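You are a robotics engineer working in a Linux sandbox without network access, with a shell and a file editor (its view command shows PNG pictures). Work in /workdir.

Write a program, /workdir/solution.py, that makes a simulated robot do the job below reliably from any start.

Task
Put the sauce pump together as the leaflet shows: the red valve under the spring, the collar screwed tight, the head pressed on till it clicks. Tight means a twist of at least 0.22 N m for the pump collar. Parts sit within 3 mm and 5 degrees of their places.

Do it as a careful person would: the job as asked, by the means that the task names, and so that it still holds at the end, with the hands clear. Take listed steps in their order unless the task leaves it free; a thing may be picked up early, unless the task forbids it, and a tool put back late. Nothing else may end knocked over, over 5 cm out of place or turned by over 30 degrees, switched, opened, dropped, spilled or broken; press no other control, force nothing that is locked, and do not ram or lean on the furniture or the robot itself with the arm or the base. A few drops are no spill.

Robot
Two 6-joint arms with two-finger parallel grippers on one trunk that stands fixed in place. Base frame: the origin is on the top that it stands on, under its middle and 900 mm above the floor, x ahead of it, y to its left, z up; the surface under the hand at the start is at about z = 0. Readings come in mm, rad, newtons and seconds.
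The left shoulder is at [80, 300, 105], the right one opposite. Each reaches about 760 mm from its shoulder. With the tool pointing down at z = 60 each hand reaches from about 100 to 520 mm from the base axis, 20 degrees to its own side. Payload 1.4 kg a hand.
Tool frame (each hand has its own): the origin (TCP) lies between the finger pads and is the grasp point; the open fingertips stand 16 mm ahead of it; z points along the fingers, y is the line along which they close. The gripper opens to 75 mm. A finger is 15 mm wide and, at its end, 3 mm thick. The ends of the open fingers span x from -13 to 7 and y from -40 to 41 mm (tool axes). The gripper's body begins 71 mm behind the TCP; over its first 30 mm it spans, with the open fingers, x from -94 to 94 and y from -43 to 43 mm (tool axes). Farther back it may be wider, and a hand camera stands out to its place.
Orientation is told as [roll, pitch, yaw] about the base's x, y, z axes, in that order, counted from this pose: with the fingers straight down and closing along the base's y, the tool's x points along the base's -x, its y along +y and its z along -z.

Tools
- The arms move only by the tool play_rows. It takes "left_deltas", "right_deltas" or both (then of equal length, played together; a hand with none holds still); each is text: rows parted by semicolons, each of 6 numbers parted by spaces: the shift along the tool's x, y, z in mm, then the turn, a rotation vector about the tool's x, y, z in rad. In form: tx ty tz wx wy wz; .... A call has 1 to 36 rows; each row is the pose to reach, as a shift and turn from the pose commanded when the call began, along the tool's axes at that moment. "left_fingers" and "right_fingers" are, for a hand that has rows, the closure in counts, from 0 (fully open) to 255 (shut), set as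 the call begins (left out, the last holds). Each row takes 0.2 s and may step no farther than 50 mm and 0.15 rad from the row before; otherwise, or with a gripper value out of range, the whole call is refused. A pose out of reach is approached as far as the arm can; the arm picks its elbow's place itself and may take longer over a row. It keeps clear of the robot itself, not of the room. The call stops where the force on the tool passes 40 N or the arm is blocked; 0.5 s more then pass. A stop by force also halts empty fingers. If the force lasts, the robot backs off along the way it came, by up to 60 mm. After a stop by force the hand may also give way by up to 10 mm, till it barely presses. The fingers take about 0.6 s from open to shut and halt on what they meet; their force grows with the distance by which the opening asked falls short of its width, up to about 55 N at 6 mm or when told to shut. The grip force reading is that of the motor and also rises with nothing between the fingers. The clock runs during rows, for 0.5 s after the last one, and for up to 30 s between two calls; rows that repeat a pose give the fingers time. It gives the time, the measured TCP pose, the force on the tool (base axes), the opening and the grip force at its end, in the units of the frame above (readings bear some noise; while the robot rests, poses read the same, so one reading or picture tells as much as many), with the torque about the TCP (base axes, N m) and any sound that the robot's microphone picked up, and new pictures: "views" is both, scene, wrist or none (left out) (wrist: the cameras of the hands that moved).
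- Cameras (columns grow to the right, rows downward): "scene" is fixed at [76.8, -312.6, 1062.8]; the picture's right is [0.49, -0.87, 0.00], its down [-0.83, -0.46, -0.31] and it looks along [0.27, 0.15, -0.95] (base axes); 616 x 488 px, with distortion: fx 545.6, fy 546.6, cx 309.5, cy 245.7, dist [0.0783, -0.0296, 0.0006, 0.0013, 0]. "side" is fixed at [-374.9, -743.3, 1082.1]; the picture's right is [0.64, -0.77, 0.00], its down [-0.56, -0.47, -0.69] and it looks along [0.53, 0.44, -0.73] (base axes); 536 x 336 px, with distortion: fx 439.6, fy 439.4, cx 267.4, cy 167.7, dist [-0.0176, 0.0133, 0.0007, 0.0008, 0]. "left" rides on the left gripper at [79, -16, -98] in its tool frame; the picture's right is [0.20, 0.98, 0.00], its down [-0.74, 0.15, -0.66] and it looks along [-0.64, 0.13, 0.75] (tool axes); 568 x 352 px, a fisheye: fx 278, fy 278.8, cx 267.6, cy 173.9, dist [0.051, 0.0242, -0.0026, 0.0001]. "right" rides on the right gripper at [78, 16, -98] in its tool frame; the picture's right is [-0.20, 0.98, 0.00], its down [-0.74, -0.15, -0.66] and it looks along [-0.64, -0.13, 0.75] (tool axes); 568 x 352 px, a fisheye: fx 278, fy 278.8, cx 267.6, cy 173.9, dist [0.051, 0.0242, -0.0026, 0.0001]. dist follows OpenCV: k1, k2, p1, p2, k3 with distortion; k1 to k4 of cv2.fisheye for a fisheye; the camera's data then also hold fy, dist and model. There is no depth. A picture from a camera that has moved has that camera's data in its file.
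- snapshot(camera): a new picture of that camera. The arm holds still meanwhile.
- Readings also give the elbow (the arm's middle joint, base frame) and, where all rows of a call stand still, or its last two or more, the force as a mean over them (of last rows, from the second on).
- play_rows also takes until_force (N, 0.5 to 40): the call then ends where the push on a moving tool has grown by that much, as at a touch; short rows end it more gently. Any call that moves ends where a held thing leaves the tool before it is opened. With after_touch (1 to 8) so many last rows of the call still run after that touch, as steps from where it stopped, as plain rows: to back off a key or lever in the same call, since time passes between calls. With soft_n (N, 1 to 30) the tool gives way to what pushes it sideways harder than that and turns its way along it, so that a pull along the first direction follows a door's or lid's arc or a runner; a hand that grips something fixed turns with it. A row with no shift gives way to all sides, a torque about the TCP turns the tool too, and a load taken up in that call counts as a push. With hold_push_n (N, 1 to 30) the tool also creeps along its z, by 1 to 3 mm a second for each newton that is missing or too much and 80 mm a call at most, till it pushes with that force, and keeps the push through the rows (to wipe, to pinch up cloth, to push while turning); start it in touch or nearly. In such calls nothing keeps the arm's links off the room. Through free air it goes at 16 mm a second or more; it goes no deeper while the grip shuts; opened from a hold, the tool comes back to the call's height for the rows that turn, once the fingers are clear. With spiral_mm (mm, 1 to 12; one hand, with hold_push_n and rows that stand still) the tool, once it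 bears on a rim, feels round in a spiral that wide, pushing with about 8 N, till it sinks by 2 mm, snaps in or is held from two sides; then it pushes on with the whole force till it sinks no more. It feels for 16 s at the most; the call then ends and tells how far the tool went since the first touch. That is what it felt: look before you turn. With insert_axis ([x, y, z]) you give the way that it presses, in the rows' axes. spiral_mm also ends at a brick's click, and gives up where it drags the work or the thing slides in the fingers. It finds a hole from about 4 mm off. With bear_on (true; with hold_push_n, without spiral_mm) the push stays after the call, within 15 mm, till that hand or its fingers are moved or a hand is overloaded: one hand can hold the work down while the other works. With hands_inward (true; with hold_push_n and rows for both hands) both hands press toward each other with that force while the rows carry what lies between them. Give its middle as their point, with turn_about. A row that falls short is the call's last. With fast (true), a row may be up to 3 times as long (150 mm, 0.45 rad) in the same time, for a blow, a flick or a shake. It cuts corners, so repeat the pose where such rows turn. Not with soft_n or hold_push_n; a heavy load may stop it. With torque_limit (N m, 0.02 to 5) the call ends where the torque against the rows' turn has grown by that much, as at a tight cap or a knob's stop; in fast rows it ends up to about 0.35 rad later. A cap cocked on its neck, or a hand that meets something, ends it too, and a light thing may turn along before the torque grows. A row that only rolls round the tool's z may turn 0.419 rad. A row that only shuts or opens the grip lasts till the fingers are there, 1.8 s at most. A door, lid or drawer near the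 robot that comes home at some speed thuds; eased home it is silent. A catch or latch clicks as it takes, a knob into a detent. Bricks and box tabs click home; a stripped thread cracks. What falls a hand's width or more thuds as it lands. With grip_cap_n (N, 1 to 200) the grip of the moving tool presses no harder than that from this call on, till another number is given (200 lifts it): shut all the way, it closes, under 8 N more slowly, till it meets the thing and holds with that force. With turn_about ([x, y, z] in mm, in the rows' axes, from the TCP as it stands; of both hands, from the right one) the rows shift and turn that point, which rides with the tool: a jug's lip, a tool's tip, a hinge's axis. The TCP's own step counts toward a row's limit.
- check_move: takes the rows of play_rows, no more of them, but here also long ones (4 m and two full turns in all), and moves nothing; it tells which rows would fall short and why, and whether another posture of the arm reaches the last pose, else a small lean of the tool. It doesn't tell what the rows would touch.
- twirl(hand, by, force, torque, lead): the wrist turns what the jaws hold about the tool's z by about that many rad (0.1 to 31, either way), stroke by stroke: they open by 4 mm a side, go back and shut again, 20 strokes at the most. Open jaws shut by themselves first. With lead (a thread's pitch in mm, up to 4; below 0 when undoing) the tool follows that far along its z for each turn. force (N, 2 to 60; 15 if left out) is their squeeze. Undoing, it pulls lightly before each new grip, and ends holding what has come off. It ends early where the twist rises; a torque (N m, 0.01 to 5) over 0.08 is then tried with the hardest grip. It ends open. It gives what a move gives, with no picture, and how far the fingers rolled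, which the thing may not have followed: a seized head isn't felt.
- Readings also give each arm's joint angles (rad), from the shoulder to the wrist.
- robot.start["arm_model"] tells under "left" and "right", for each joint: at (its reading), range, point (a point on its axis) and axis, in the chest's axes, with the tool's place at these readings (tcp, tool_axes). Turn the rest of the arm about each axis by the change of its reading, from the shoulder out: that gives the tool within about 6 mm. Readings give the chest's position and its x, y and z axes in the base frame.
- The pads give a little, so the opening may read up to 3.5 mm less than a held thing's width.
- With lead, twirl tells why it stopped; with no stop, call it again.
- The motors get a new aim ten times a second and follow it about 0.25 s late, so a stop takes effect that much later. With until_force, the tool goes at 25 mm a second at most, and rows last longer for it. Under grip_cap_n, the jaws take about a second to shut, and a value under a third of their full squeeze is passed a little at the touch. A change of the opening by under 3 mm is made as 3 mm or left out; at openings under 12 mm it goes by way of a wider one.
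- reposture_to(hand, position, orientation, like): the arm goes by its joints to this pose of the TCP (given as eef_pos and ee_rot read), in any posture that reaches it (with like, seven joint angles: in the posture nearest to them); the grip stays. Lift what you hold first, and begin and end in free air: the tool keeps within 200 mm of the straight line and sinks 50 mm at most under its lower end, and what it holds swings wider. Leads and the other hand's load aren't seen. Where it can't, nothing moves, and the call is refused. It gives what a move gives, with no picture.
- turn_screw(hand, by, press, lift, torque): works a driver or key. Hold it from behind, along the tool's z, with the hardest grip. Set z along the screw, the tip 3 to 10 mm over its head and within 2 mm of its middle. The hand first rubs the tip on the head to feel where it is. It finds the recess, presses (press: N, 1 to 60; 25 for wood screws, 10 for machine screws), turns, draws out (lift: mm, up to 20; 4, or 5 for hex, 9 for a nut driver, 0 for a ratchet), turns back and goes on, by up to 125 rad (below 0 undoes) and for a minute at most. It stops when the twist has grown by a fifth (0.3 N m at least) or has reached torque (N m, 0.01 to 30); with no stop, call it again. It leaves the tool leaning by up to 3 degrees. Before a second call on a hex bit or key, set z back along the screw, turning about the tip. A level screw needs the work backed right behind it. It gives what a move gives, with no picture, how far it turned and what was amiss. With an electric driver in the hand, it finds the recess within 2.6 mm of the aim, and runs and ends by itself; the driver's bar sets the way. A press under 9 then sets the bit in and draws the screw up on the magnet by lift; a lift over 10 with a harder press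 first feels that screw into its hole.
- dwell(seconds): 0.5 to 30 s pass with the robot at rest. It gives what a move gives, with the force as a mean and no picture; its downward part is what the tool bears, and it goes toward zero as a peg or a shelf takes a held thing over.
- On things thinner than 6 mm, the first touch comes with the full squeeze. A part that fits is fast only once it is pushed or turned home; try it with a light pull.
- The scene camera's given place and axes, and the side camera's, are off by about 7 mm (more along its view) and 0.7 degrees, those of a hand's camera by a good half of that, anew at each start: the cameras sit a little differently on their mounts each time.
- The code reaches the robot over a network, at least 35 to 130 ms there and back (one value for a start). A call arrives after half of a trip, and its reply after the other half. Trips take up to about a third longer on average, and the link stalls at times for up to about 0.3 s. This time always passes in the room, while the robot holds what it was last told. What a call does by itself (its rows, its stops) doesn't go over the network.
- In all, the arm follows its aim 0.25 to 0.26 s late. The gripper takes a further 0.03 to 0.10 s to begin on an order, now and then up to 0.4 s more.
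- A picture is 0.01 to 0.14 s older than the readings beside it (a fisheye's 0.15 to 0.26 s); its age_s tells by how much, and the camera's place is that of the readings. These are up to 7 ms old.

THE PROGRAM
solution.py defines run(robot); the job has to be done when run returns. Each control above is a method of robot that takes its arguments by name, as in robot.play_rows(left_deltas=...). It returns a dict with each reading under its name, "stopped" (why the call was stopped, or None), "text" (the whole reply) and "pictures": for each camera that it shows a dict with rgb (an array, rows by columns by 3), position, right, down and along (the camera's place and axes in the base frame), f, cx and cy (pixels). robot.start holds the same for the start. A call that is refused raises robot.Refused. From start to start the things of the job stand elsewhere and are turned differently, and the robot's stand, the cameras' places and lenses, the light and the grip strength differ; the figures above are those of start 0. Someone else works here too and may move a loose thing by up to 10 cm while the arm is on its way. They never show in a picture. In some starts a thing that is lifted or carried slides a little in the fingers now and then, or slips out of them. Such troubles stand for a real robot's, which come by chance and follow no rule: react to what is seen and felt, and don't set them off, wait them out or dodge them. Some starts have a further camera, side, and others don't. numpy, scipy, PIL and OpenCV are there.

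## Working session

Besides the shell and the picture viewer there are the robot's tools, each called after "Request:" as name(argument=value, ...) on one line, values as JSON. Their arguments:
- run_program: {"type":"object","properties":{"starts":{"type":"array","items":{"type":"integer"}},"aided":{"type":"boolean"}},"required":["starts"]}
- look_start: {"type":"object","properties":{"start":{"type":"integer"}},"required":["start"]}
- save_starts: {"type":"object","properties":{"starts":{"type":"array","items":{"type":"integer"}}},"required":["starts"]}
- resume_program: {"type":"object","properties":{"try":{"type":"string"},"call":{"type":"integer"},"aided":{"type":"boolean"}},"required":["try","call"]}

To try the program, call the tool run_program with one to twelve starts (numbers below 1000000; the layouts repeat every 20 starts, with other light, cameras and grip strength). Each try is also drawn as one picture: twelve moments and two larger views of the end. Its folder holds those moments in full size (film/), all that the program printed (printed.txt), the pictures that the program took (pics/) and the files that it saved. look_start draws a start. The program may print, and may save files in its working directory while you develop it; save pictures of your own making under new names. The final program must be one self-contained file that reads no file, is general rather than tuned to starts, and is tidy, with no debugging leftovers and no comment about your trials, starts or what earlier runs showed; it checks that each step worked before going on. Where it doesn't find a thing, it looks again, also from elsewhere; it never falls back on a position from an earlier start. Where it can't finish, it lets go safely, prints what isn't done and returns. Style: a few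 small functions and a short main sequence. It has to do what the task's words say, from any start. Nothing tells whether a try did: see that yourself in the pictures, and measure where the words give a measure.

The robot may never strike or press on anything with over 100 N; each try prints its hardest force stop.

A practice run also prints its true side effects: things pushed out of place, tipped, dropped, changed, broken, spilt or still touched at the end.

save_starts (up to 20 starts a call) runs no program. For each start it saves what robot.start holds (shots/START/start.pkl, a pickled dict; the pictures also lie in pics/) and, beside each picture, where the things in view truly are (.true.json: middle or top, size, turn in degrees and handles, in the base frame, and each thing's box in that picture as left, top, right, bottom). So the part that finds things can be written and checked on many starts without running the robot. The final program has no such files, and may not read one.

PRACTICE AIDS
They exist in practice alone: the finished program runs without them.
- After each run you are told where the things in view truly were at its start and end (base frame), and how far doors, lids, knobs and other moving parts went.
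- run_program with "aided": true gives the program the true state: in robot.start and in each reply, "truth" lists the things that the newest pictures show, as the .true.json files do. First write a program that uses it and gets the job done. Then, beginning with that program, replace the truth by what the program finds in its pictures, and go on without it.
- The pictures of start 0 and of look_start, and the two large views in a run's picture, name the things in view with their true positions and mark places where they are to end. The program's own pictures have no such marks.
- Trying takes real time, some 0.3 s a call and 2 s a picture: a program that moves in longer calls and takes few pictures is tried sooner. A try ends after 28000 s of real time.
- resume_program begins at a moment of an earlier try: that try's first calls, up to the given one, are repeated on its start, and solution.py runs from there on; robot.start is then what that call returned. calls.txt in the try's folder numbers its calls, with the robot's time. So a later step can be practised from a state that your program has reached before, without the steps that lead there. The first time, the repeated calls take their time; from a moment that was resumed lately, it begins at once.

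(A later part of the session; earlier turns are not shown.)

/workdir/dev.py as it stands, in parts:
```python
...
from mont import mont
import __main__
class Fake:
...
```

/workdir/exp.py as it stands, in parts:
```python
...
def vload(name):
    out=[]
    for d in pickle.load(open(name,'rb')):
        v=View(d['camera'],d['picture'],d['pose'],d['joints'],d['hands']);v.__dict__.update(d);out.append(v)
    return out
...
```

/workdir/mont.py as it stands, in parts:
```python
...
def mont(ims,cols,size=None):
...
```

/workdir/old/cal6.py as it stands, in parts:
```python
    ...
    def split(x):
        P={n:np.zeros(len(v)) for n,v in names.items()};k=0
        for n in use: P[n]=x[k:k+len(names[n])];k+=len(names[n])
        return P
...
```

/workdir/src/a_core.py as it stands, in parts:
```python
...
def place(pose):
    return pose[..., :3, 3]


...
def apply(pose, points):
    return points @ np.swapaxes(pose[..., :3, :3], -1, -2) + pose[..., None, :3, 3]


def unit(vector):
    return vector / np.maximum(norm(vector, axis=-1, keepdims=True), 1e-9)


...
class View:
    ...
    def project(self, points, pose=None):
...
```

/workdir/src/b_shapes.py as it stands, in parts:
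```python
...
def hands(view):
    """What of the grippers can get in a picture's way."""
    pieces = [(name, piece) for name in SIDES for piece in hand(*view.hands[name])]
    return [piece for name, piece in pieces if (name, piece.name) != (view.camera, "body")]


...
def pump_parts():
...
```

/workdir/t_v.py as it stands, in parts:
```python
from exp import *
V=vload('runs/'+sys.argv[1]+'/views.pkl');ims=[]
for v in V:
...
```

Request:
run_program(starts=[30,31,32,33,34,35,36,37,38,39], aided=true)

```text
start 30: the program ran to its end; ended at 173 s after 75 calls; force stops 0; side effects: none; picture: runs/026_start30/film.png
truly, at the start (base frame, mm): sauce crock middle [218.0, -114.0, 62.0], turned -70.0 degrees; crock lid middle [221.0, 134.0, 25.0], turned 16.0 degrees; pump barrel middle [464.0, -90.0, 16.0], turned 88.0 degrees; foot valve middle [408.0, 169.0, 20.0], turned 81.0 degrees; return spring middle [261.0, 34.0, 35.0], turned 105.0 degrees; pump plunger middle [360.0, -195.0, 60.0], turned -90.0 degrees; portion ring middle [213.0, -301.0, 18.0], turned -177.0 degrees; portion ring middle [339.0, -152.0, 18.0], turned -16.0 degrees; pump collar middle [413.0, -252.0, 25.0], turned 83.0 degrees; pump head middle [360.0, -398.0, 14.0], turned 72.0 degrees; roasted bean jar middle [360.0, 300.0, 50.0], turned -90.0 degrees; print key middle [543.0, -210.0, 79.0], slid to -0.0 (shut 0.0, open 3.0); cup of grounds middle [320.0, 430.0, 33.0], turned -90.0 degrees; sauce pump leaflet middle [548.0, 170.0, 133.0], turned -86.0 degrees; label printer middle [560.0, -170.0, 51.0], turned -90.0 degrees; label printer cover middle [611.0, -170.0, 91.0], turned to -0.0 degrees (shut 0.0, open 95.0)
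truly, at the end (base frame, mm): sauce crock middle [218.0, -114.0, 62.0], turned -70.0 degrees; crock lid middle [221.0, 134.0, 25.0], turned 16.0 degrees; pump barrel middle [464.0, -90.0, 16.0], turned 88.0 degrees; foot valve middle [408.0, 169.0, 20.0], turned 81.0 degrees; return spring middle [261.0, 34.0, 35.0], turned 105.0 degrees; pump plunger middle [360.0, -195.0, 60.0], turned -90.0 degrees; portion ring middle [213.0, -301.0, 18.0], turned -177.0 degrees; portion ring middle [339.0, -152.0, 18.0], turned -16.0 degrees; pump collar middle [413.0, -252.0, 25.0], turned 83.0 degrees; pump head middle [360.0, -398.0, 14.0], turned 72.0 degrees; teal t-shirt middle [48.0, 684.0, 32.0], its own corners (two of the hem, then the upper outer ends) [[-31.0, 679.0, 1.0], [41.0, 689.0, 1.0], [98.0, 586.0, 1.0], [-7.0, 761.0, 1.0]], the middle of its top edge [132.0, 662.0, 5.0], 20% lying open; bench brush middle [200.0, 620.0, 7.0], turned -82.0 degrees; sample pouch middle [270.0, -580.0, 6.0]; probe thermometer middle [199.0, 393.0, 9.0], turned -100.0 degrees; sample pouch middle [270.0, -695.0, 6.0]; cup of grounds middle [320.0, 430.0, 33.0], turned -90.0 degrees
truly, parts that move: print key slides from 0 (shut) to 3 (open) mm: -0 at the start, -0 to -0 on the way, -0 at the end; label printer cover turns from 0 (shut) to 95 (open) degrees: -0 at the start, -0 to -0 on the way, -0 at the end; sealer jaw turns from -24 (shut) to 0 (open) degrees: -24 at the start, -24 to -24 on the way, -24 at the end; grinder crank turns from 0 (shut) to 360 (open) degrees: -0 at the start, -0 to -0 on the way, -0 at the end

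start 31: the program ran to its end; ended at 175 s after 75 calls; force stops 0; side effects: none; picture: runs/026_start31/film.png
truly, at the start (base frame, mm): sauce crock middle [346.0, -62.0, 62.0], turned 120.0 degrees; crock lid middle [243.0, 191.0, 25.0], turned 27.0 degrees; pump barrel middle [460.0, -163.0, 60.0], turned 46.0 degrees; foot valve middle [452.0, 209.0, 20.0], turned -154.0 degrees; return spring middle [361.0, -428.0, 9.0], turned -4.0 degrees; pump plunger middle [410.0, -195.0, 60.0], turned -90.0 degrees; portion ring middle [287.0, -257.0, 18.0], turned 53.0 degrees; portion ring middle [293.0, -334.0, 18.0], turned -134.0 degrees; pump collar middle [277.0, -175.0, 25.0], turned 89.0 degrees; pump head middle [197.0, -284.0, 24.0], turned -74.0 degrees; roasted bean jar middle [410.0, 300.0, 50.0], turned -90.0 degrees; cup of grounds middle [370.0, 430.0, 33.0], turned -90.0 degrees; probe thermometer middle [249.0, 393.0, 9.0], turned -100.0 degrees; sauce pump leaflet middle [626.0, 185.0, 133.0], turned -83.0 degrees; pump drying board middle [335.0, -70.0, 14.0], turned -90.0 degrees; label printer middle [610.0, -170.0, 51.0], turned -90.0 degrees
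truly, at the end (base frame, mm): sauce crock middle [346.0, -62.0, 62.0], turned 120.0 degrees; crock lid middle [243.0, 191.0, 25.0], turned 27.0 degrees; pump barrel middle [460.0, -163.0, 60.0], turned 46.0 degrees; foot valve middle [452.0, 209.0, 20.0], turned -154.0 degrees; return spring middle [361.0, -428.0, 9.0], turned -4.0 degrees; pump plunger middle [410.0, -195.0, 60.0], turned -90.0 degrees; portion ring middle [287.0, -257.0, 18.0], turned 53.0 degrees; portion ring middle [293.0, -334.0, 18.0], turned -134.0 degrees; pump collar middle [277.0, -175.0, 25.0], turned 89.0 degrees; pump head middle [197.0, -284.0, 24.0], turned -74.0 degrees; probe thermometer middle [249.0, 393.0, 9.0], turned -100.0 degrees; sample pouch middle [320.0, -580.0, 6.0]; sample pouch middle [320.0, -695.0, 6.0]; cup of grounds middle [370.0, 430.0, 33.0], turned -90.0 degrees
truly, parts that move: label printer cover turns from 0 (shut) to 95 (open) degrees: -0 at the start, -0 to -0 on the way, -0 at the end; sealer jaw turns from -24 (shut) to 0 (open) degrees: -24 at the start, -24 to -24 on the way, -24 at the end; grinder crank turns from 0 (shut) to 360 (open) degrees: -0 at the start, -0 to -0 on the way, -0 at the end; print key slides from 0 (shut) to 3 (open) mm: -0 at the start, -0 to -0 on the way, -0 at the end
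head the right arm has no free way

start 32: the program ran to its end; ended at 183 s after 76 calls; force stops 0; side effects: none; picture: runs/026_start32/film.png
truly, at the start (base frame, mm): sauce crock middle [191.0, -205.0, 60.0], turned 85.0 degrees; crock lid middle [275.0, 108.0, 25.0], turned -22.0 degrees; pump barrel middle [321.0, -33.0, 60.0], turned 81.0 degrees; foot valve middle [496.0, 134.0, 8.0], turned -56.0 degrees; return spring middle [500.0, -31.0, 9.0], turned -96.0 degrees; pump plunger middle [410.0, -195.0, 60.0], turned -90.0 degrees; portion ring middle [302.0, -232.0, 18.0], turned 13.0 degrees; portion ring middle [313.0, -284.0, 18.0], turned 144.0 degrees; pump collar middle [353.0, -96.0, 25.0], turned 11.0 degrees; pump head middle [444.0, -321.0, 24.0], turned 34.0 degrees; roasted bean jar middle [410.0, 300.0, 50.0], turned -90.0 degrees; cup of grounds middle [370.0, 430.0, 33.0], turned -90.0 degrees; print key middle [593.0, -210.0, 79.0], slid to -0.0 (shut 0.0, open 3.0); probe thermometer middle [249.0, 393.0, 9.0], turned -100.0 degrees; sauce pump leaflet middle [636.0, 173.0, 133.0], turned -83.0 degrees; pump drying board middle [335.0, -70.0, 14.0], turned -90.0 degrees
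truly, at the end (base frame, mm): sauce crock middle [191.0, -205.0, 60.0], turned 85.0 degrees; crock lid middle [275.0, 108.0, 25.0], turned -22.0 degrees; pump barrel middle [321.0, -33.0, 60.0], turned 81.0 degrees; foot valve middle [496.0, 134.0, 8.0], turned -56.0 degrees; return spring middle [500.0, -31.0, 9.0], turned -96.0 degrees; pump plunger middle [410.0, -195.0, 60.0], turned -90.0 degrees; portion ring middle [302.0, -232.0, 18.0], turned 13.0 degrees; portion ring middle [313.0, -284.0, 18.0], turned 144.0 degrees; pump collar middle [353.0, -96.0, 25.0], turned 11.0 degrees; pump head middle [444.0, -321.0, 24.0], turned 34.0 degrees; teal t-shirt middle [98.0, 684.0, 32.0], its own corners (two of the hem, then the upper outer ends) [[19.0, 679.0, 1.0], [91.0, 689.0, 1.0], [148.0, 586.0, 1.0], [43.0, 761.0, 1.0]], the middle of its top edge [182.0, 662.0, 5.0], 20% lying open; bench brush middle [250.0, 620.0, 7.0], turned -82.0 degrees; probe thermometer middle [249.0, 393.0, 9.0], turned -100.0 degrees; sample pouch middle [320.0, -580.0, 6.0]; sample pouch middle [320.0, -695.0, 6.0]; cup of grounds middle [370.0, 430.0, 33.0], turned -90.0 degrees
truly, parts that move: print key slides from 0 (shut) to 3 (open) mm: -0 at the start, -0 to -0 on the way, -0 at the end; label printer cover turns from 0 (shut) to 95 (open) degrees: -0 at the start, -0 to -0 on the way, -0 at the end; grinder crank turns from 0 (shut) to 360 (open) degrees: -0 at the start, -0 to -0 on the way, -0 at the end; sealer jaw turns from -24 (shut) to 0 (open) degrees: -24 at the start, -24 to -24 on the way, -24 at the end

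start 33: the program ran to its end; ended at 173 s after 74 calls; force stops 0; side effects: none; picture: runs/026_start33/film.png
truly, at the start (base frame, mm): sauce crock middle [307.0, 19.0, 62.0], turned -90.0 degrees; crock lid middle [193.0, 233.0, 24.0], turned -95.0 degrees; pump barrel middle [327.0, 193.0, 60.0], turned 126.0 degrees; foot valve middle [396.0, 188.0, 20.0], turned 20.0 degrees; return spring middle [444.0, 46.0, 35.0], turned 96.0 degrees; pump plunger middle [408.0, -105.0, 60.0], turned -90.0 degrees; portion ring middle [212.0, -191.0, 18.0], turned 4.0 degrees; portion ring middle [481.0, 88.0, 12.0], turned 95.0 degrees; pump collar middle [227.0, -97.0, 25.0], turned 165.0 degrees; pump head middle [398.0, -294.0, 24.0], turned -56.0 degrees; roasted bean jar middle [410.0, 400.0, 50.0], turned -90.0 degrees; sample pouch middle [320.0, -480.0, 6.0]; cup of grounds middle [370.0, 530.0, 33.0], turned -90.0 degrees; sauce pump leaflet middle [649.0, 227.0, 133.0], turned -89.0 degrees; sealer jaw middle [640.0, -401.0, 160.0], turned to -24.0 degrees (shut -24.0, open 0.0); print key middle [593.0, -110.0, 79.0], slid to -0.0 (shut 0.0, open 3.0)
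truly, at the end (base frame, mm): sauce crock middle [307.0, 19.0, 62.0], turned -90.0 degrees; crock lid middle [193.0, 233.0, 24.0], turned -95.0 degrees; pump barrel middle [327.0, 193.0, 60.0], turned 126.0 degrees; foot valve middle [396.0, 188.0, 20.0], turned 20.0 degrees; return spring middle [444.0, 46.0, 35.0], turned 96.0 degrees; pump plunger middle [408.0, -105.0, 60.0], turned -90.0 degrees; portion ring middle [212.0, -191.0, 18.0], turned 4.0 degrees; portion ring middle [481.0, 88.0, 12.0], turned 95.0 degrees; pump collar middle [227.0, -97.0, 25.0], turned 165.0 degrees; pump head middle [398.0, -294.0, 24.0], turned -56.0 degrees; probe thermometer middle [249.0, 493.0, 9.0], turned -100.0 degrees; teal t-shirt middle [98.0, 784.0, 32.0], its own corners (two of the hem, then the upper outer ends) [[19.0, 779.0, 1.0], [91.0, 789.0, 1.0], [148.0, 686.0, 1.0], [43.0, 861.0, 1.0]], the middle of its top edge [182.0, 762.0, 5.0], 20% lying open; bench brush middle [250.0, 720.0, 7.0], turned -82.0 degrees; sample pouch middle [320.0, -595.0, 6.0]; sample pouch middle [320.0, -480.0, 6.0]; cup of grounds middle [370.0, 530.0, 33.0], turned -90.0 degrees
truly, parts that move: sealer jaw turns from -24 (shut) to 0 (open) degrees: -24 at the start, -24 to -24 on the way, -24 at the end; print key slides from 0 (shut) to 3 (open) mm: -0 at the start, -0 to -0 on the way, -0 at the end; sealer timer dial turns from 0 (shut) to 100 (open) degrees: 0 at the start, 0 to 0 on the way, 0 at the end; label printer cover turns from 0 (shut) to 95 (open) degrees: -0 at the start, -0 to -0 on the way, -0 at the end

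start 34: the program ran to its end; ended at 151 s after 64 calls; force stops 0; side effects: none; picture: runs/026_start34/film.png
truly, at the start (base frame, mm): sauce crock middle [336.0, -98.0, 62.0], turned -175.0 degrees; crock lid middle [229.0, 88.0, 25.0], turned 97.0 degrees; pump barrel middle [400.0, 122.0, 60.0], turned -46.0 degrees; foot valve middle [452.0, -203.0, 20.0], turned 51.0 degrees; return spring middle [472.0, -300.0, 35.0], turned -64.0 degrees; pump plunger middle [421.0, -253.0, 60.0], turned -90.0 degrees; portion ring middle [198.0, -353.0, 12.0], turned -97.0 degrees; portion ring middle [455.0, -405.0, 18.0], turned -165.0 degrees; pump collar middle [341.0, -223.0, 25.0], turned 77.0 degrees; pump head middle [372.0, -367.0, 24.0], turned 128.0 degrees; roasted bean jar middle [410.0, 250.0, 50.0], turned -90.0 degrees; cup of grounds middle [370.0, 380.0, 33.0], turned -90.0 degrees; print key middle [593.0, -260.0, 79.0], slid to -0.0 (shut 0.0, open 3.0); probe thermometer middle [249.0, 343.0, 9.0], turned -100.0 degrees; pump drying board middle [346.0, -128.0, 14.0], turned -90.0 degrees; label printer middle [610.0, -220.0, 51.0], turned -90.0 degrees
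truly, at the end (base frame, mm): sauce crock middle [336.0, -98.0, 62.0], turned -175.0 degrees; crock lid middle [229.0, 88.0, 25.0], turned 97.0 degrees; pump barrel middle [400.0, 122.0, 60.0], turned -46.0 degrees; foot valve middle [452.0, -203.0, 20.0], turned 51.0 degrees; return spring middle [472.0, -300.0, 35.0], turned -64.0 degrees; pump plunger middle [421.0, -253.0, 60.0], turned -90.0 degrees; portion ring middle [198.0, -353.0, 12.0], turned -97.0 degrees; portion ring middle [455.0, -405.0, 18.0], turned -165.0 degrees; pump collar middle [341.0, -223.0, 25.0], turned 77.0 degrees; pump head middle [372.0, -367.0, 24.0], turned 128.0 degrees; bench brush middle [250.0, 570.0, 7.0], turned -82.0 degrees; probe thermometer middle [249.0, 343.0, 9.0], turned -100.0 degrees; sample pouch middle [320.0, -630.0, 6.0]; sample pouch middle [320.0, -745.0, 6.0]; new lot bean jar middle [420.0, 630.0, 50.0], turned -90.0 degrees; cup of grounds middle [370.0, 380.0, 33.0], turned -90.0 degrees
truly, parts that move: print key slides from 0 (shut) to 3 (open) mm: -0 at the start, -0 to -0 on the way, -0 at the end; label printer cover turns from 0 (shut) to 95 (open) degrees: -0 at the start, -0 to -0 on the way, -0 at the end; sealer jaw turns from -24 (shut) to 0 (open) degrees: -24 at the start, -24 to -24 on the way, -24 at the end; grinder crank turns from 0 (shut) to 360 (open) degrees: -0 at the start, -0 to -0 on the way, -0 at the end
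first ring the right arm has no free way

start 35: the program ran to its end; ended at 163 s after 75 calls; force stops 0; side effects: none; picture: runs/026_start35/film.png
truly, at the start (base frame, mm): sauce crock middle [298.0, 22.0, 62.0], turned -89.0 degrees; crock lid middle [241.0, 262.0, 25.0], turned -47.0 degrees; pump barrel middle [437.0, 176.0, 60.0], turned 75.0 degrees; foot valve middle [445.0, 279.0, 20.0], turned 36.0 degrees; return spring middle [334.0, -158.0, 35.0], turned -177.0 degrees; pump plunger middle [399.0, -102.0, 60.0], turned -89.0 degrees; portion ring middle [469.0, -140.0, 12.0], turned 89.0 degrees; portion ring middle [313.0, -283.0, 18.0], turned -16.0 degrees; pump collar middle [234.0, -137.0, 25.0], turned -26.0 degrees; pump head middle [398.0, 17.0, 24.0], turned -156.0 degrees; roasted bean jar middle [410.0, 400.0, 50.0], turned -90.0 degrees; sample pouch middle [320.0, -480.0, 6.0]; sauce pump leaflet middle [640.0, 257.0, 133.0], turned -98.0 degrees; cup of grounds middle [370.0, 530.0, 33.0], turned -90.0 degrees; sealer jaw middle [640.0, -401.0, 160.0], turned to -24.0 degrees (shut -24.0, open 0.0); print key middle [593.0, -110.0, 79.0], slid to -0.0 (shut 0.0, open 3.0)
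truly, at the end (base frame, mm): sauce crock middle [298.0, 22.0, 62.0], turned -89.0 degrees; crock lid middle [241.0, 262.0, 25.0], turned -47.0 degrees; pump barrel middle [437.0, 176.0, 60.0], turned 75.0 degrees; foot valve middle [445.0, 279.0, 20.0], turned 36.0 degrees; return spring middle [334.0, -158.0, 35.0], turned -177.0 degrees; pump plunger middle [399.0, -102.0, 60.0], turned -89.0 degrees; portion ring middle [469.0, -140.0, 12.0], turned 89.0 degrees; portion ring middle [313.0, -283.0, 18.0], turned -16.0 degrees; pump collar middle [234.0, -137.0, 25.0], turned -26.0 degrees; pump head middle [398.0, 17.0, 24.0], turned -156.0 degrees; teal t-shirt middle [98.0, 784.0, 32.0], its own corners (two of the hem, then the upper outer ends) [[19.0, 779.0, 1.0], [91.0, 789.0, 1.0], [148.0, 686.0, 1.0], [43.0, 861.0, 1.0]], the middle of its top edge [182.0, 762.0, 5.0], 20% lying open; probe thermometer middle [249.0, 493.0, 9.0], turned -100.0 degrees; bench brush middle [250.0, 720.0, 7.0], turned -82.0 degrees; sample pouch middle [320.0, -595.0, 6.0]; sample pouch middle [320.0, -480.0, 6.0]; cup of grounds middle [370.0, 530.0, 33.0], turned -90.0 degrees
truly, parts that move: sealer jaw turns from -24 (shut) to 0 (open) degrees: -24 at the start, -24 to -24 on the way, -24 at the end; print key slides from 0 (shut) to 3 (open) mm: -0 at the start, -0 to -0 on the way, -0 at the end; sealer timer dial turns from 0 (shut) to 100 (open) degrees: 0 at the start, 0 to 0 on the way, 0 at the end; label printer cover turns from 0 (shut) to 95 (open) degrees: -0 at the start, -0 to -0 on the way, -0 at the end

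start 36: the program ran to its end; ended at 177 s after 72 calls; force stops 0; side effects: none; picture: runs/026_start36/film.png
truly, at the start (base frame, mm): sauce crock middle [313.0, -236.0, 62.0], turned -53.0 degrees; crock lid middle [215.0, 5.0, 25.0], turned 136.0 degrees; pump barrel middle [494.0, 32.0, 22.0], turned -47.0 degrees; foot valve middle [343.0, 62.0, 20.0], turned -167.0 degrees; return spring middle [239.0, -448.0, 35.0], turned 126.0 degrees; pump plunger middle [399.0, -353.0, 60.0], turned -89.0 degrees; portion ring middle [427.0, -226.0, 18.0], turned 10.0 degrees; portion ring middle [422.0, -312.0, 18.0], turned 126.0 degrees; pump collar middle [315.0, -117.0, 25.0], turned -94.0 degrees; pump head middle [480.0, -500.0, 17.0], turned 80.0 degrees; roasted bean jar middle [410.0, 150.0, 50.0], turned -90.0 degrees; cup of grounds middle [370.0, 280.0, 33.0], turned -90.0 degrees; pump drying board middle [322.0, -230.0, 14.0], turned -89.0 degrees; probe thermometer middle [249.0, 243.0, 9.0], turned -100.0 degrees; print key middle [593.0, -360.0, 79.0], slid to -0.0 (shut 0.0, open 3.0); label printer middle [610.0, -320.0, 51.0], turned -90.0 degrees
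truly, at the end (base frame, mm): sauce crock middle [313.0, -236.0, 62.0], turned -53.0 degrees; crock lid middle [215.0, 5.0, 25.0], turned 136.0 degrees; pump barrel middle [494.0, 32.0, 22.0], turned -47.0 degrees; foot valve middle [343.0, 62.0, 20.0], turned -167.0 degrees; return spring middle [239.0, -448.0, 35.0], turned 126.0 degrees; pump plunger middle [399.0, -353.0, 60.0], turned -89.0 degrees; portion ring middle [427.0, -226.0, 18.0], turned 10.0 degrees; portion ring middle [422.0, -312.0, 18.0], turned 126.0 degrees; pump collar middle [315.0, -117.0, 25.0], turned -94.0 degrees; pump head middle [480.0, -500.0, 17.0], turned 80.0 degrees; teal t-shirt middle [98.0, 534.0, 32.0], its own corners (two of the hem, then the upper outer ends) [[19.0, 529.0, 1.0], [91.0, 539.0, 1.0], [148.0, 436.0, 1.0], [43.0, 611.0, 1.0]], the middle of its top edge [182.0, 512.0, 5.0], 20% lying open; bench brush middle [250.0, 470.0, 7.0], turned -82.0 degrees; sample pouch middle [320.0, -730.0, 6.0]; probe thermometer middle [249.0, 243.0, 9.0], turned -100.0 degrees
truly, parts that move: print key slides from 0 (shut) to 3 (open) mm: -0 at the start, -0 to -0 on the way, -0 at the end; label printer cover turns from 0 (shut) to 95 (open) degrees: -0 at the start, -0 to -0 on the way, -0 at the end; grinder crank turns from 0 (shut) to 360 (open) degrees: -0 at the start, -0 to -0 on the way, -0 at the end
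MOVED sample pouch [320.0, -845.0, 6.0] [320.0, -730.0, 6.0]

start 37: the program ran to its end; ended at 180 s after 79 calls; force stops 0; side effects: none; picture: runs/026_start37/film.png
truly, at the start (base frame, mm): sauce crock middle [241.0, 35.0, 62.0], turned -68.0 degrees; crock lid middle [198.0, 260.0, 24.0], turned 80.0 degrees; pump barrel middle [455.0, 163.0, 60.0], turned 38.0 degrees; foot valve middle [491.0, 87.0, 8.0], turned -34.0 degrees; return spring middle [240.0, -64.0, 35.0], turned -144.0 degrees; pump plunger middle [410.0, -95.0, 60.0], turned -90.0 degrees; portion ring middle [422.0, 47.0, 18.0], turned 178.0 degrees; portion ring middle [355.0, -34.0, 18.0], turned -73.0 degrees; pump collar middle [258.0, -156.0, 25.0], turned -178.0 degrees; pump head middle [346.0, -251.0, 24.0], turned 74.0 degrees; roasted bean jar middle [410.0, 400.0, 50.0], turned -90.0 degrees; sauce pump leaflet middle [608.0, 290.0, 133.0], turned -90.0 degrees; sample pouch middle [320.0, -480.0, 6.0]; cup of grounds middle [370.0, 530.0, 33.0], turned -90.0 degrees; print key middle [593.0, -110.0, 79.0], slid to -0.0 (shut 0.0, open 3.0); pump drying board middle [335.0, 30.0, 14.0], turned -90.0 degrees
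truly, at the end (base frame, mm): sauce crock middle [241.0, 35.0, 62.0], turned -68.0 degrees; crock lid middle [198.0, 260.0, 24.0], turned 80.0 degrees; pump barrel middle [455.0, 163.0, 60.0], turned 38.0 degrees; foot valve middle [491.0, 87.0, 8.0], turned -34.0 degrees; return spring middle [240.0, -64.0, 35.0], turned -144.0 degrees; pump plunger middle [410.0, -95.0, 60.0], turned -90.0 degrees; portion ring middle [422.0, 47.0, 18.0], turned 178.0 degrees; portion ring middle [355.0, -34.0, 18.0], turned -73.0 degrees; pump collar middle [258.0, -156.0, 25.0], turned -178.0 degrees; pump head middle [346.0, -251.0, 24.0], turned 74.0 degrees; teal t-shirt middle [98.0, 784.0, 32.0], its own corners (two of the hem, then the upper outer ends) [[19.0, 779.0, 1.0], [91.0, 789.0, 1.0], [148.0, 686.0, 1.0], [43.0, 861.0, 1.0]], the middle of its top edge [182.0, 762.0, 5.0], 20% lying open; probe thermometer middle [249.0, 493.0, 9.0], turned -100.0 degrees; bench brush middle [250.0, 720.0, 7.0], turned -82.0 degrees; sample pouch middle [320.0, -595.0, 6.0]; sample pouch middle [320.0, -480.0, 6.0]; cup of grounds middle [370.0, 530.0, 33.0], turned -90.0 degrees
truly, parts that move: print key slides from 0 (shut) to 3 (open) mm: -0 at the start, -0 to -0 on the way, -0 at the end; sealer timer dial turns from 0 (shut) to 100 (open) degrees: 0 at the start, 0 to 0 on the way, 0 at the end; label printer cover turns from 0 (shut) to 95 (open) degrees: -0 at the start, -0 to -0 on the way, -0 at the end; sealer jaw turns from -24 (shut) to 0 (open) degrees: -24 at the start, -24 to -24 on the way, -24 at the end

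start 38: the program ran to its end; ended at 185 s after 75 calls; force stops 0; side effects: none; picture: runs/026_start38/film.png
truly, at the start (base frame, mm): sauce crock middle [255.0, 120.0, 62.0], turned 24.0 degrees; crock lid middle [279.0, 394.0, 25.0], turned 12.0 degrees; pump barrel middle [446.0, 143.0, 60.0], turned -99.0 degrees; foot valve middle [453.0, 94.0, 20.0], turned 148.0 degrees; return spring middle [343.0, -84.0, 35.0], turned -62.0 degrees; pump plunger middle [412.0, -1.0, 60.0], turned -89.0 degrees; portion ring middle [447.0, -182.0, 18.0], turned 33.0 degrees; portion ring middle [306.0, -147.0, 18.0], turned 45.0 degrees; pump collar middle [373.0, 204.0, 25.0], turned 14.0 degrees; pump head middle [262.0, -96.0, 24.0], turned -93.0 degrees; sample pouch middle [320.0, -380.0, 6.0]; pump drying board middle [335.0, 123.0, 14.0], turned -89.0 degrees; roasted bean jar middle [410.0, 500.0, 50.0], turned -90.0 degrees; sauce pump leaflet middle [619.0, 347.0, 133.0], turned -88.0 degrees; sealer jaw middle [640.0, -301.0, 160.0], turned to -24.0 degrees (shut -24.0, open 0.0); sample pouch middle [320.0, -495.0, 6.0]
truly, at the end (base frame, mm): sauce crock middle [255.0, 120.0, 62.0], turned 24.0 degrees; crock lid middle [279.0, 394.0, 25.0], turned 12.0 degrees; pump barrel middle [446.0, 143.0, 60.0], turned -99.0 degrees; foot valve middle [453.0, 94.0, 20.0], turned 148.0 degrees; return spring middle [343.0, -84.0, 35.0], turned -62.0 degrees; pump plunger middle [412.0, -1.0, 60.0], turned -89.0 degrees; portion ring middle [447.0, -182.0, 18.0], turned 33.0 degrees; portion ring middle [306.0, -147.0, 18.0], turned 45.0 degrees; pump collar middle [373.0, 204.0, 25.0], turned 14.0 degrees; pump head middle [262.0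, -96.0, 24.0], turned -93.0 degrees; probe thermometer middle [249.0, 593.0, 9.0], turned -100.0 degrees; sample pouch middle [320.0, -495.0, 6.0]; sample pouch middle [320.0, -380.0, 6.0]; cup of grounds middle [370.0, 630.0, 33.0], turned -90.0 degrees; roasted bean jar middle [410.0, 500.0, 50.0], turned -90.0 degrees; bench brush middle [250.0, 820.0, 7.0], turned -82.0 degrees
truly, parts that move: sealer jaw turns from -24 (shut) to 0 (open) degrees: -24 at the start, -24 to -24 on the way, -24 at the end; print key slides from 0 (shut) to 3 (open) mm: -0 at the start, -0 to -0 on the way, -0 at the end; label printer cover turns from 0 (shut) to 95 (open) degrees: -0 at the start, -0 to -0 on the way, -0 at the end; sealer timer dial turns from 0 (shut) to 100 (open) degrees: 0 at the start, 0 to 0 on the way, 0 at the end

start 39: the program ran to its end; ended at 165 s after 71 calls; force stops 0; side effects: none; picture: runs/026_start39/film.png
truly, at the start (base frame, mm): sauce crock middle [261.0, 34.0, 62.0], turned 159.0 degrees; crock lid middle [227.0, 350.0, 25.0], turned 97.0 degrees; pump barrel middle [408.0, -53.0, 60.0], turned 53.0 degrees; foot valve middle [346.0, 413.0, 20.0], turned 134.0 degrees; return spring middle [472.0, -138.0, 35.0], turned 82.0 degrees; pump plunger middle [426.0, 1.0, 60.0], turned -91.0 degrees; portion ring middle [449.0, 122.0, 18.0], turned -78.0 degrees; portion ring middle [461.0, 50.0, 18.0], turned 28.0 degrees; pump collar middle [329.0, 236.0, 25.0], turned 94.0 degrees; pump head middle [287.0, -92.0, 24.0], turned 74.0 degrees; sample pouch middle [320.0, -380.0, 6.0]; pump drying board middle [353.0, 127.0, 14.0], turned -91.0 degrees; roasted bean jar middle [410.0, 500.0, 50.0],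 turned -90.0 degrees; sauce pump leaflet middle [637.0, 325.0, 133.0], turned -91.0 degrees; sealer jaw middle [640.0, -301.0, 160.0], turned to -24.0 degrees (shut -24.0, open 0.0); sample pouch middle [320.0, -495.0, 6.0]
truly, at the end (base frame, mm): sauce crock middle [261.0, 34.0, 62.0], turned 159.0 degrees; crock lid middle [227.0, 350.0, 25.0], turned 97.0 degrees; pump barrel middle [408.0, -53.0, 60.0], turned 53.0 degrees; foot valve middle [346.0, 413.0, 20.0], turned 134.0 degrees; return spring middle [472.0, -138.0, 35.0], turned 82.0 degrees; pump plunger middle [426.0, 1.0, 60.0], turned -91.0 degrees; portion ring middle [449.0, 122.0, 18.0], turned -78.0 degrees; portion ring middle [461.0, 50.0, 18.0], turned 28.0 degrees; pump collar middle [329.0, 236.0, 25.0], turned 94.0 degrees; pump head middle [287.0, -92.0, 24.0], turned 74.0 degrees; probe thermometer middle [249.0, 593.0, 9.0], turned -100.0 degrees; sample pouch middle [320.0, -495.0, 6.0]; cup of grounds middle [370.0, 630.0, 33.0], turned -90.0 degrees; teal t-shirt middle [98.0, 884.0, 32.0], its own corners (two of the hem, then the upper outer ends) [[19.0, 879.0, 1.0], [91.0, 889.0, 1.0], [148.0, 786.0, 1.0], [43.0, 961.0, 1.0]], the middle of its top edge [182.0, 862.0, 5.0], 20% lying open; bench brush middle [250.0, 820.0, 7.0], turned -82.0 degrees; sample pouch middle [320.0, -380.0, 6.0]
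truly, parts that move: sealer jaw turns from -24 (shut) to 0 (open) degrees: -24 at the start, -24 to -24 on the way, -24 at the end; sealer timer dial turns from 0 (shut) to 100 (open) degrees: 0 at the start, 0 to 0 on the way, 0 at the end; print key slides from 0 (shut) to 3 (open) mm: -0 at the start, -0 to -0 on the way, -0 at the end; label printer cover turns from 0 (shut) to 95 (open) degrees: -0 at the start, -0 to -0 on the way, -0 at the end
```

```bash
cd /workdir; cat > t_d.py <<'E'
from exp import *
def load(s):
    d=glob.glob('runs/02[56]_start%d'%s)[0];V=vload(d+'/views.pkl');st=pickle.load(open(d+'/b.pkl','rb'));return V,st
if __name__=='__main__':
    V,st=load(26)
    for v in V[17:]:
        print(v.tag[0],v.camera,place(v.hands[v.camera][0]) if v.camera!='scene' else '',[t['centre'] for t in v.truth if t['name']=='crock lid'])
    ims=[]
    for s in range(20,40):
        V,st=load(s);v=V[0];b=st['board']
        a,c=np.meshgrid(np.arange(400,-400,-1.7),np.arange(260,-200,-1.7))
        P=apply(b,np.stack([c,a,0*a+15],-1));im=cv2.remap(v.picture['rgb'][:,:,::-1],v.project(P).astype(np.float32),None,cv2.INTER_CUBIC)
        cv2.putText(im,str(s),(5,20),0,.7,(0,255,255),2);ims.append(im)
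    cv2.imwrite('v/a.png',mont(ims,4))
E
python t_d.py
```

```text
crock left [328.56 -67.57 170.46] [[288.0, -9.0, 25.0]]
lid left [285.2    8.06  83.75] [[273.0, 58.0, 25.0]]
barrel left [329.44  46.21 141.01] [[273.0, 58.0, 25.0]]
valve left [438.35  68.44 123.47] [[273.0, 58.0, 25.0]]
spring left [ 202.82 -198.77  145.68] [[273.0, 58.0, 25.0]]
crock right [ 358.29 -183.84  160.19] [[273.0, 58.0, 25.0]]
lid right [284.04 -20.39  84.79] [[273.0, 58.0, 25.0]]
barrel right [316.39 -34.64 144.07] [[273.0, 58.0, 25.0]]
spring right [ 231.52 -297.02   92.89] [[273.0, 58.0, 25.0]]
plunger right [ 368.29 -287.03  164.22] [[273.0, 58.0, 25.0]]
collar right [ 300.99 -340.39   86.06] [[273.0, 58.0, 25.0]]
first ring right [ 429.55 -315.8   123.3 ] [[273.0, 58.0, 25.0]]
second ring right [ 228.4  -377.59   77.86] [[273.0, 58.0, 25.0]]
head right [ 303.83 -444.59   83.59] [[273.0, 58.0, 25.0]]
crock scene  [[273.0, 58.0, 25.0]]
```

View /workdir/v/a.png

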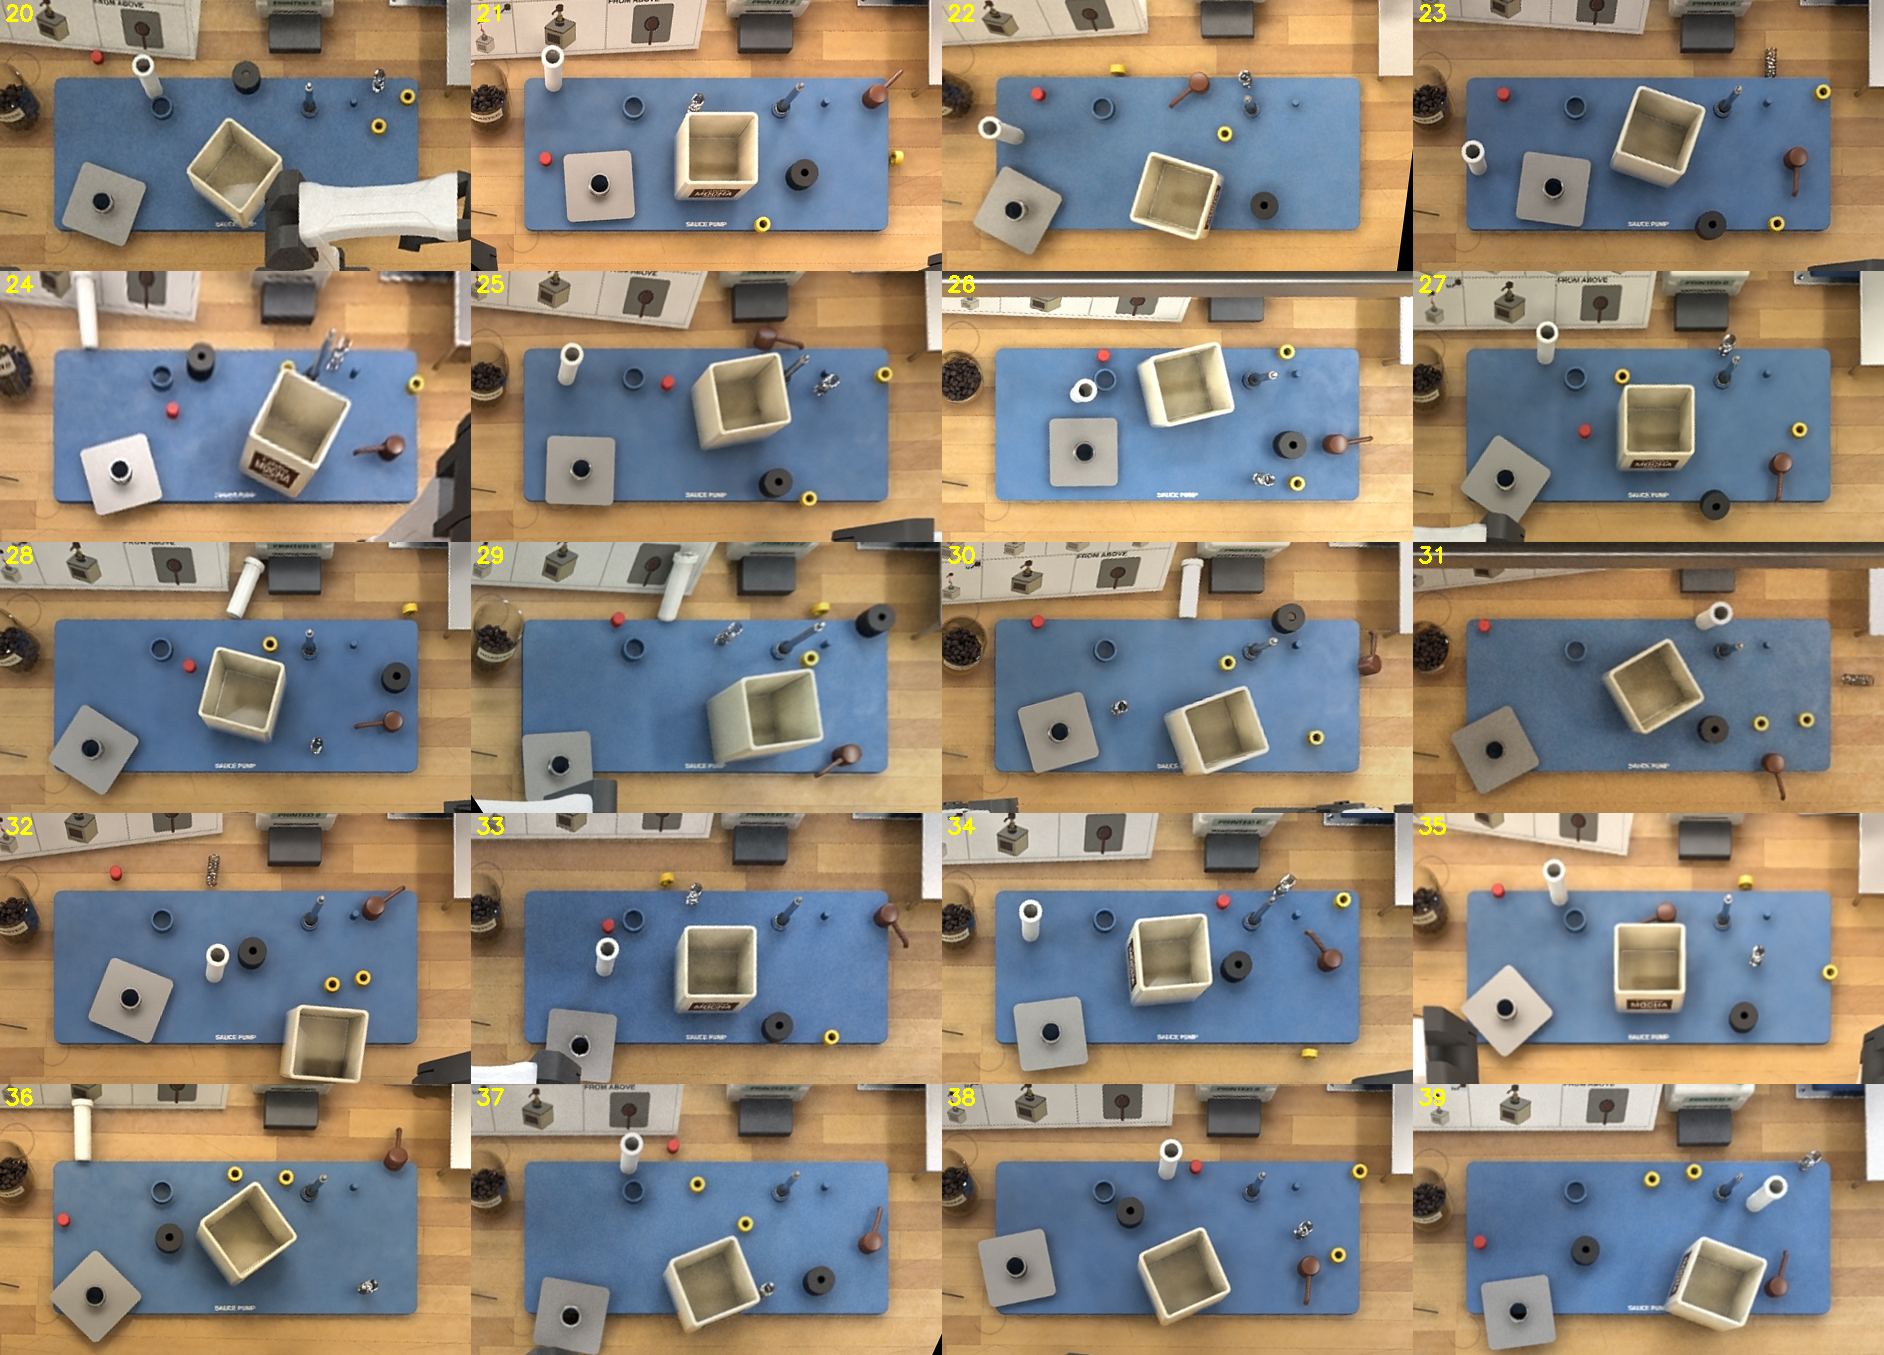

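```bash
cd /workdir; cat > t_c.py <<'E'
from t_d import *
def tru(st,n):
    T=st['truth'];return T['rings'][n.startswith('second')] if 'ring' in n.split() else T[NAMES[n]]
def crop(v,c,half,size=235):
    c=np.array(c,float);d=c-place(v.pose);r=unit(np.cross(d,Z));u=unit(np.cross(r,d))
    a,b=np.meshgrid(np.linspace(-half,half,size),np.linspace(half,-half,size))
    return cv2.remap(v.picture['rgb'][:,:,::-1],v.project(c+a[...,None]*r+b[...,None]*u).astype(np.float32),None,cv2.INTER_CUBIC)
if __name__=='__main__':
    ims=[]
    for s in range(20,40):
        V,st=load(s)
        for n in pump_parts():
            t=tru(st,n)
            if 3<t['tilt']<177:
                print(s,n,t['centre'],t['tilt'],t['yaw'])
                for v in [v for v in V if v.tag==(n,'close')][:2]:
                    im=crop(v,t['centre'],max(45,.75*max(t['size'])));cv2.putText(im,'%d %s %d'%(s,n,t['tilt']),(3,14),0,.5,(0,255,255));ims.append(im)
    cv2.imwrite('v/a.png',mont(ims,8))
E
python t_c.py
```

```text
21 second ring [327.0, -393.0, 12.0] 90 -178.0
22 second ring [456.0, 117.0, 12.0] 90 -89.0
23 spring [490.0, -329.0, 9.0] 90 -91.0
24 barrel [499.0, 118.0, 33.0] 63 -104.0
25 head [469.0, -348.0, 22.0] 27 -24.0
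27 collar [209.0, -90.0, 22.0] 28 98.0
28 barrel [515.0, -235.0, 16.0] 88 -111.0
28 second ring [482.0, -516.0, 12.0] 90 -82.0
29 barrel [500.0, 1.0, 44.0] 45 -59.0
29 second ring [483.0, -261.0, 12.0] 90 87.0
30 barrel [464.0, -90.0, 16.0] 88 88.0
30 head [360.0, -398.0, 14.0] 33 72.0
31 spring [361.0, -428.0, 9.0] 90 -4.0
32 crock [191.0, -205.0, 60.0] 11 85.0
32 spring [500.0, -31.0, 9.0] 90 -96.0
33 lid [193.0, 233.0, 24.0] 12 -95.0
33 second ring [481.0, 88.0, 12.0] 90 95.0
34 first ring [198.0, -353.0, 12.0] 90 -97.0
35 first ring [469.0, -140.0, 12.0] 90 89.0
36 barrel [494.0, 32.0, 22.0] 79 -47.0
36 head [480.0, -500.0, 17.0] 18 80.0
37 lid [198.0, 260.0, 24.0] 12 80.0
```

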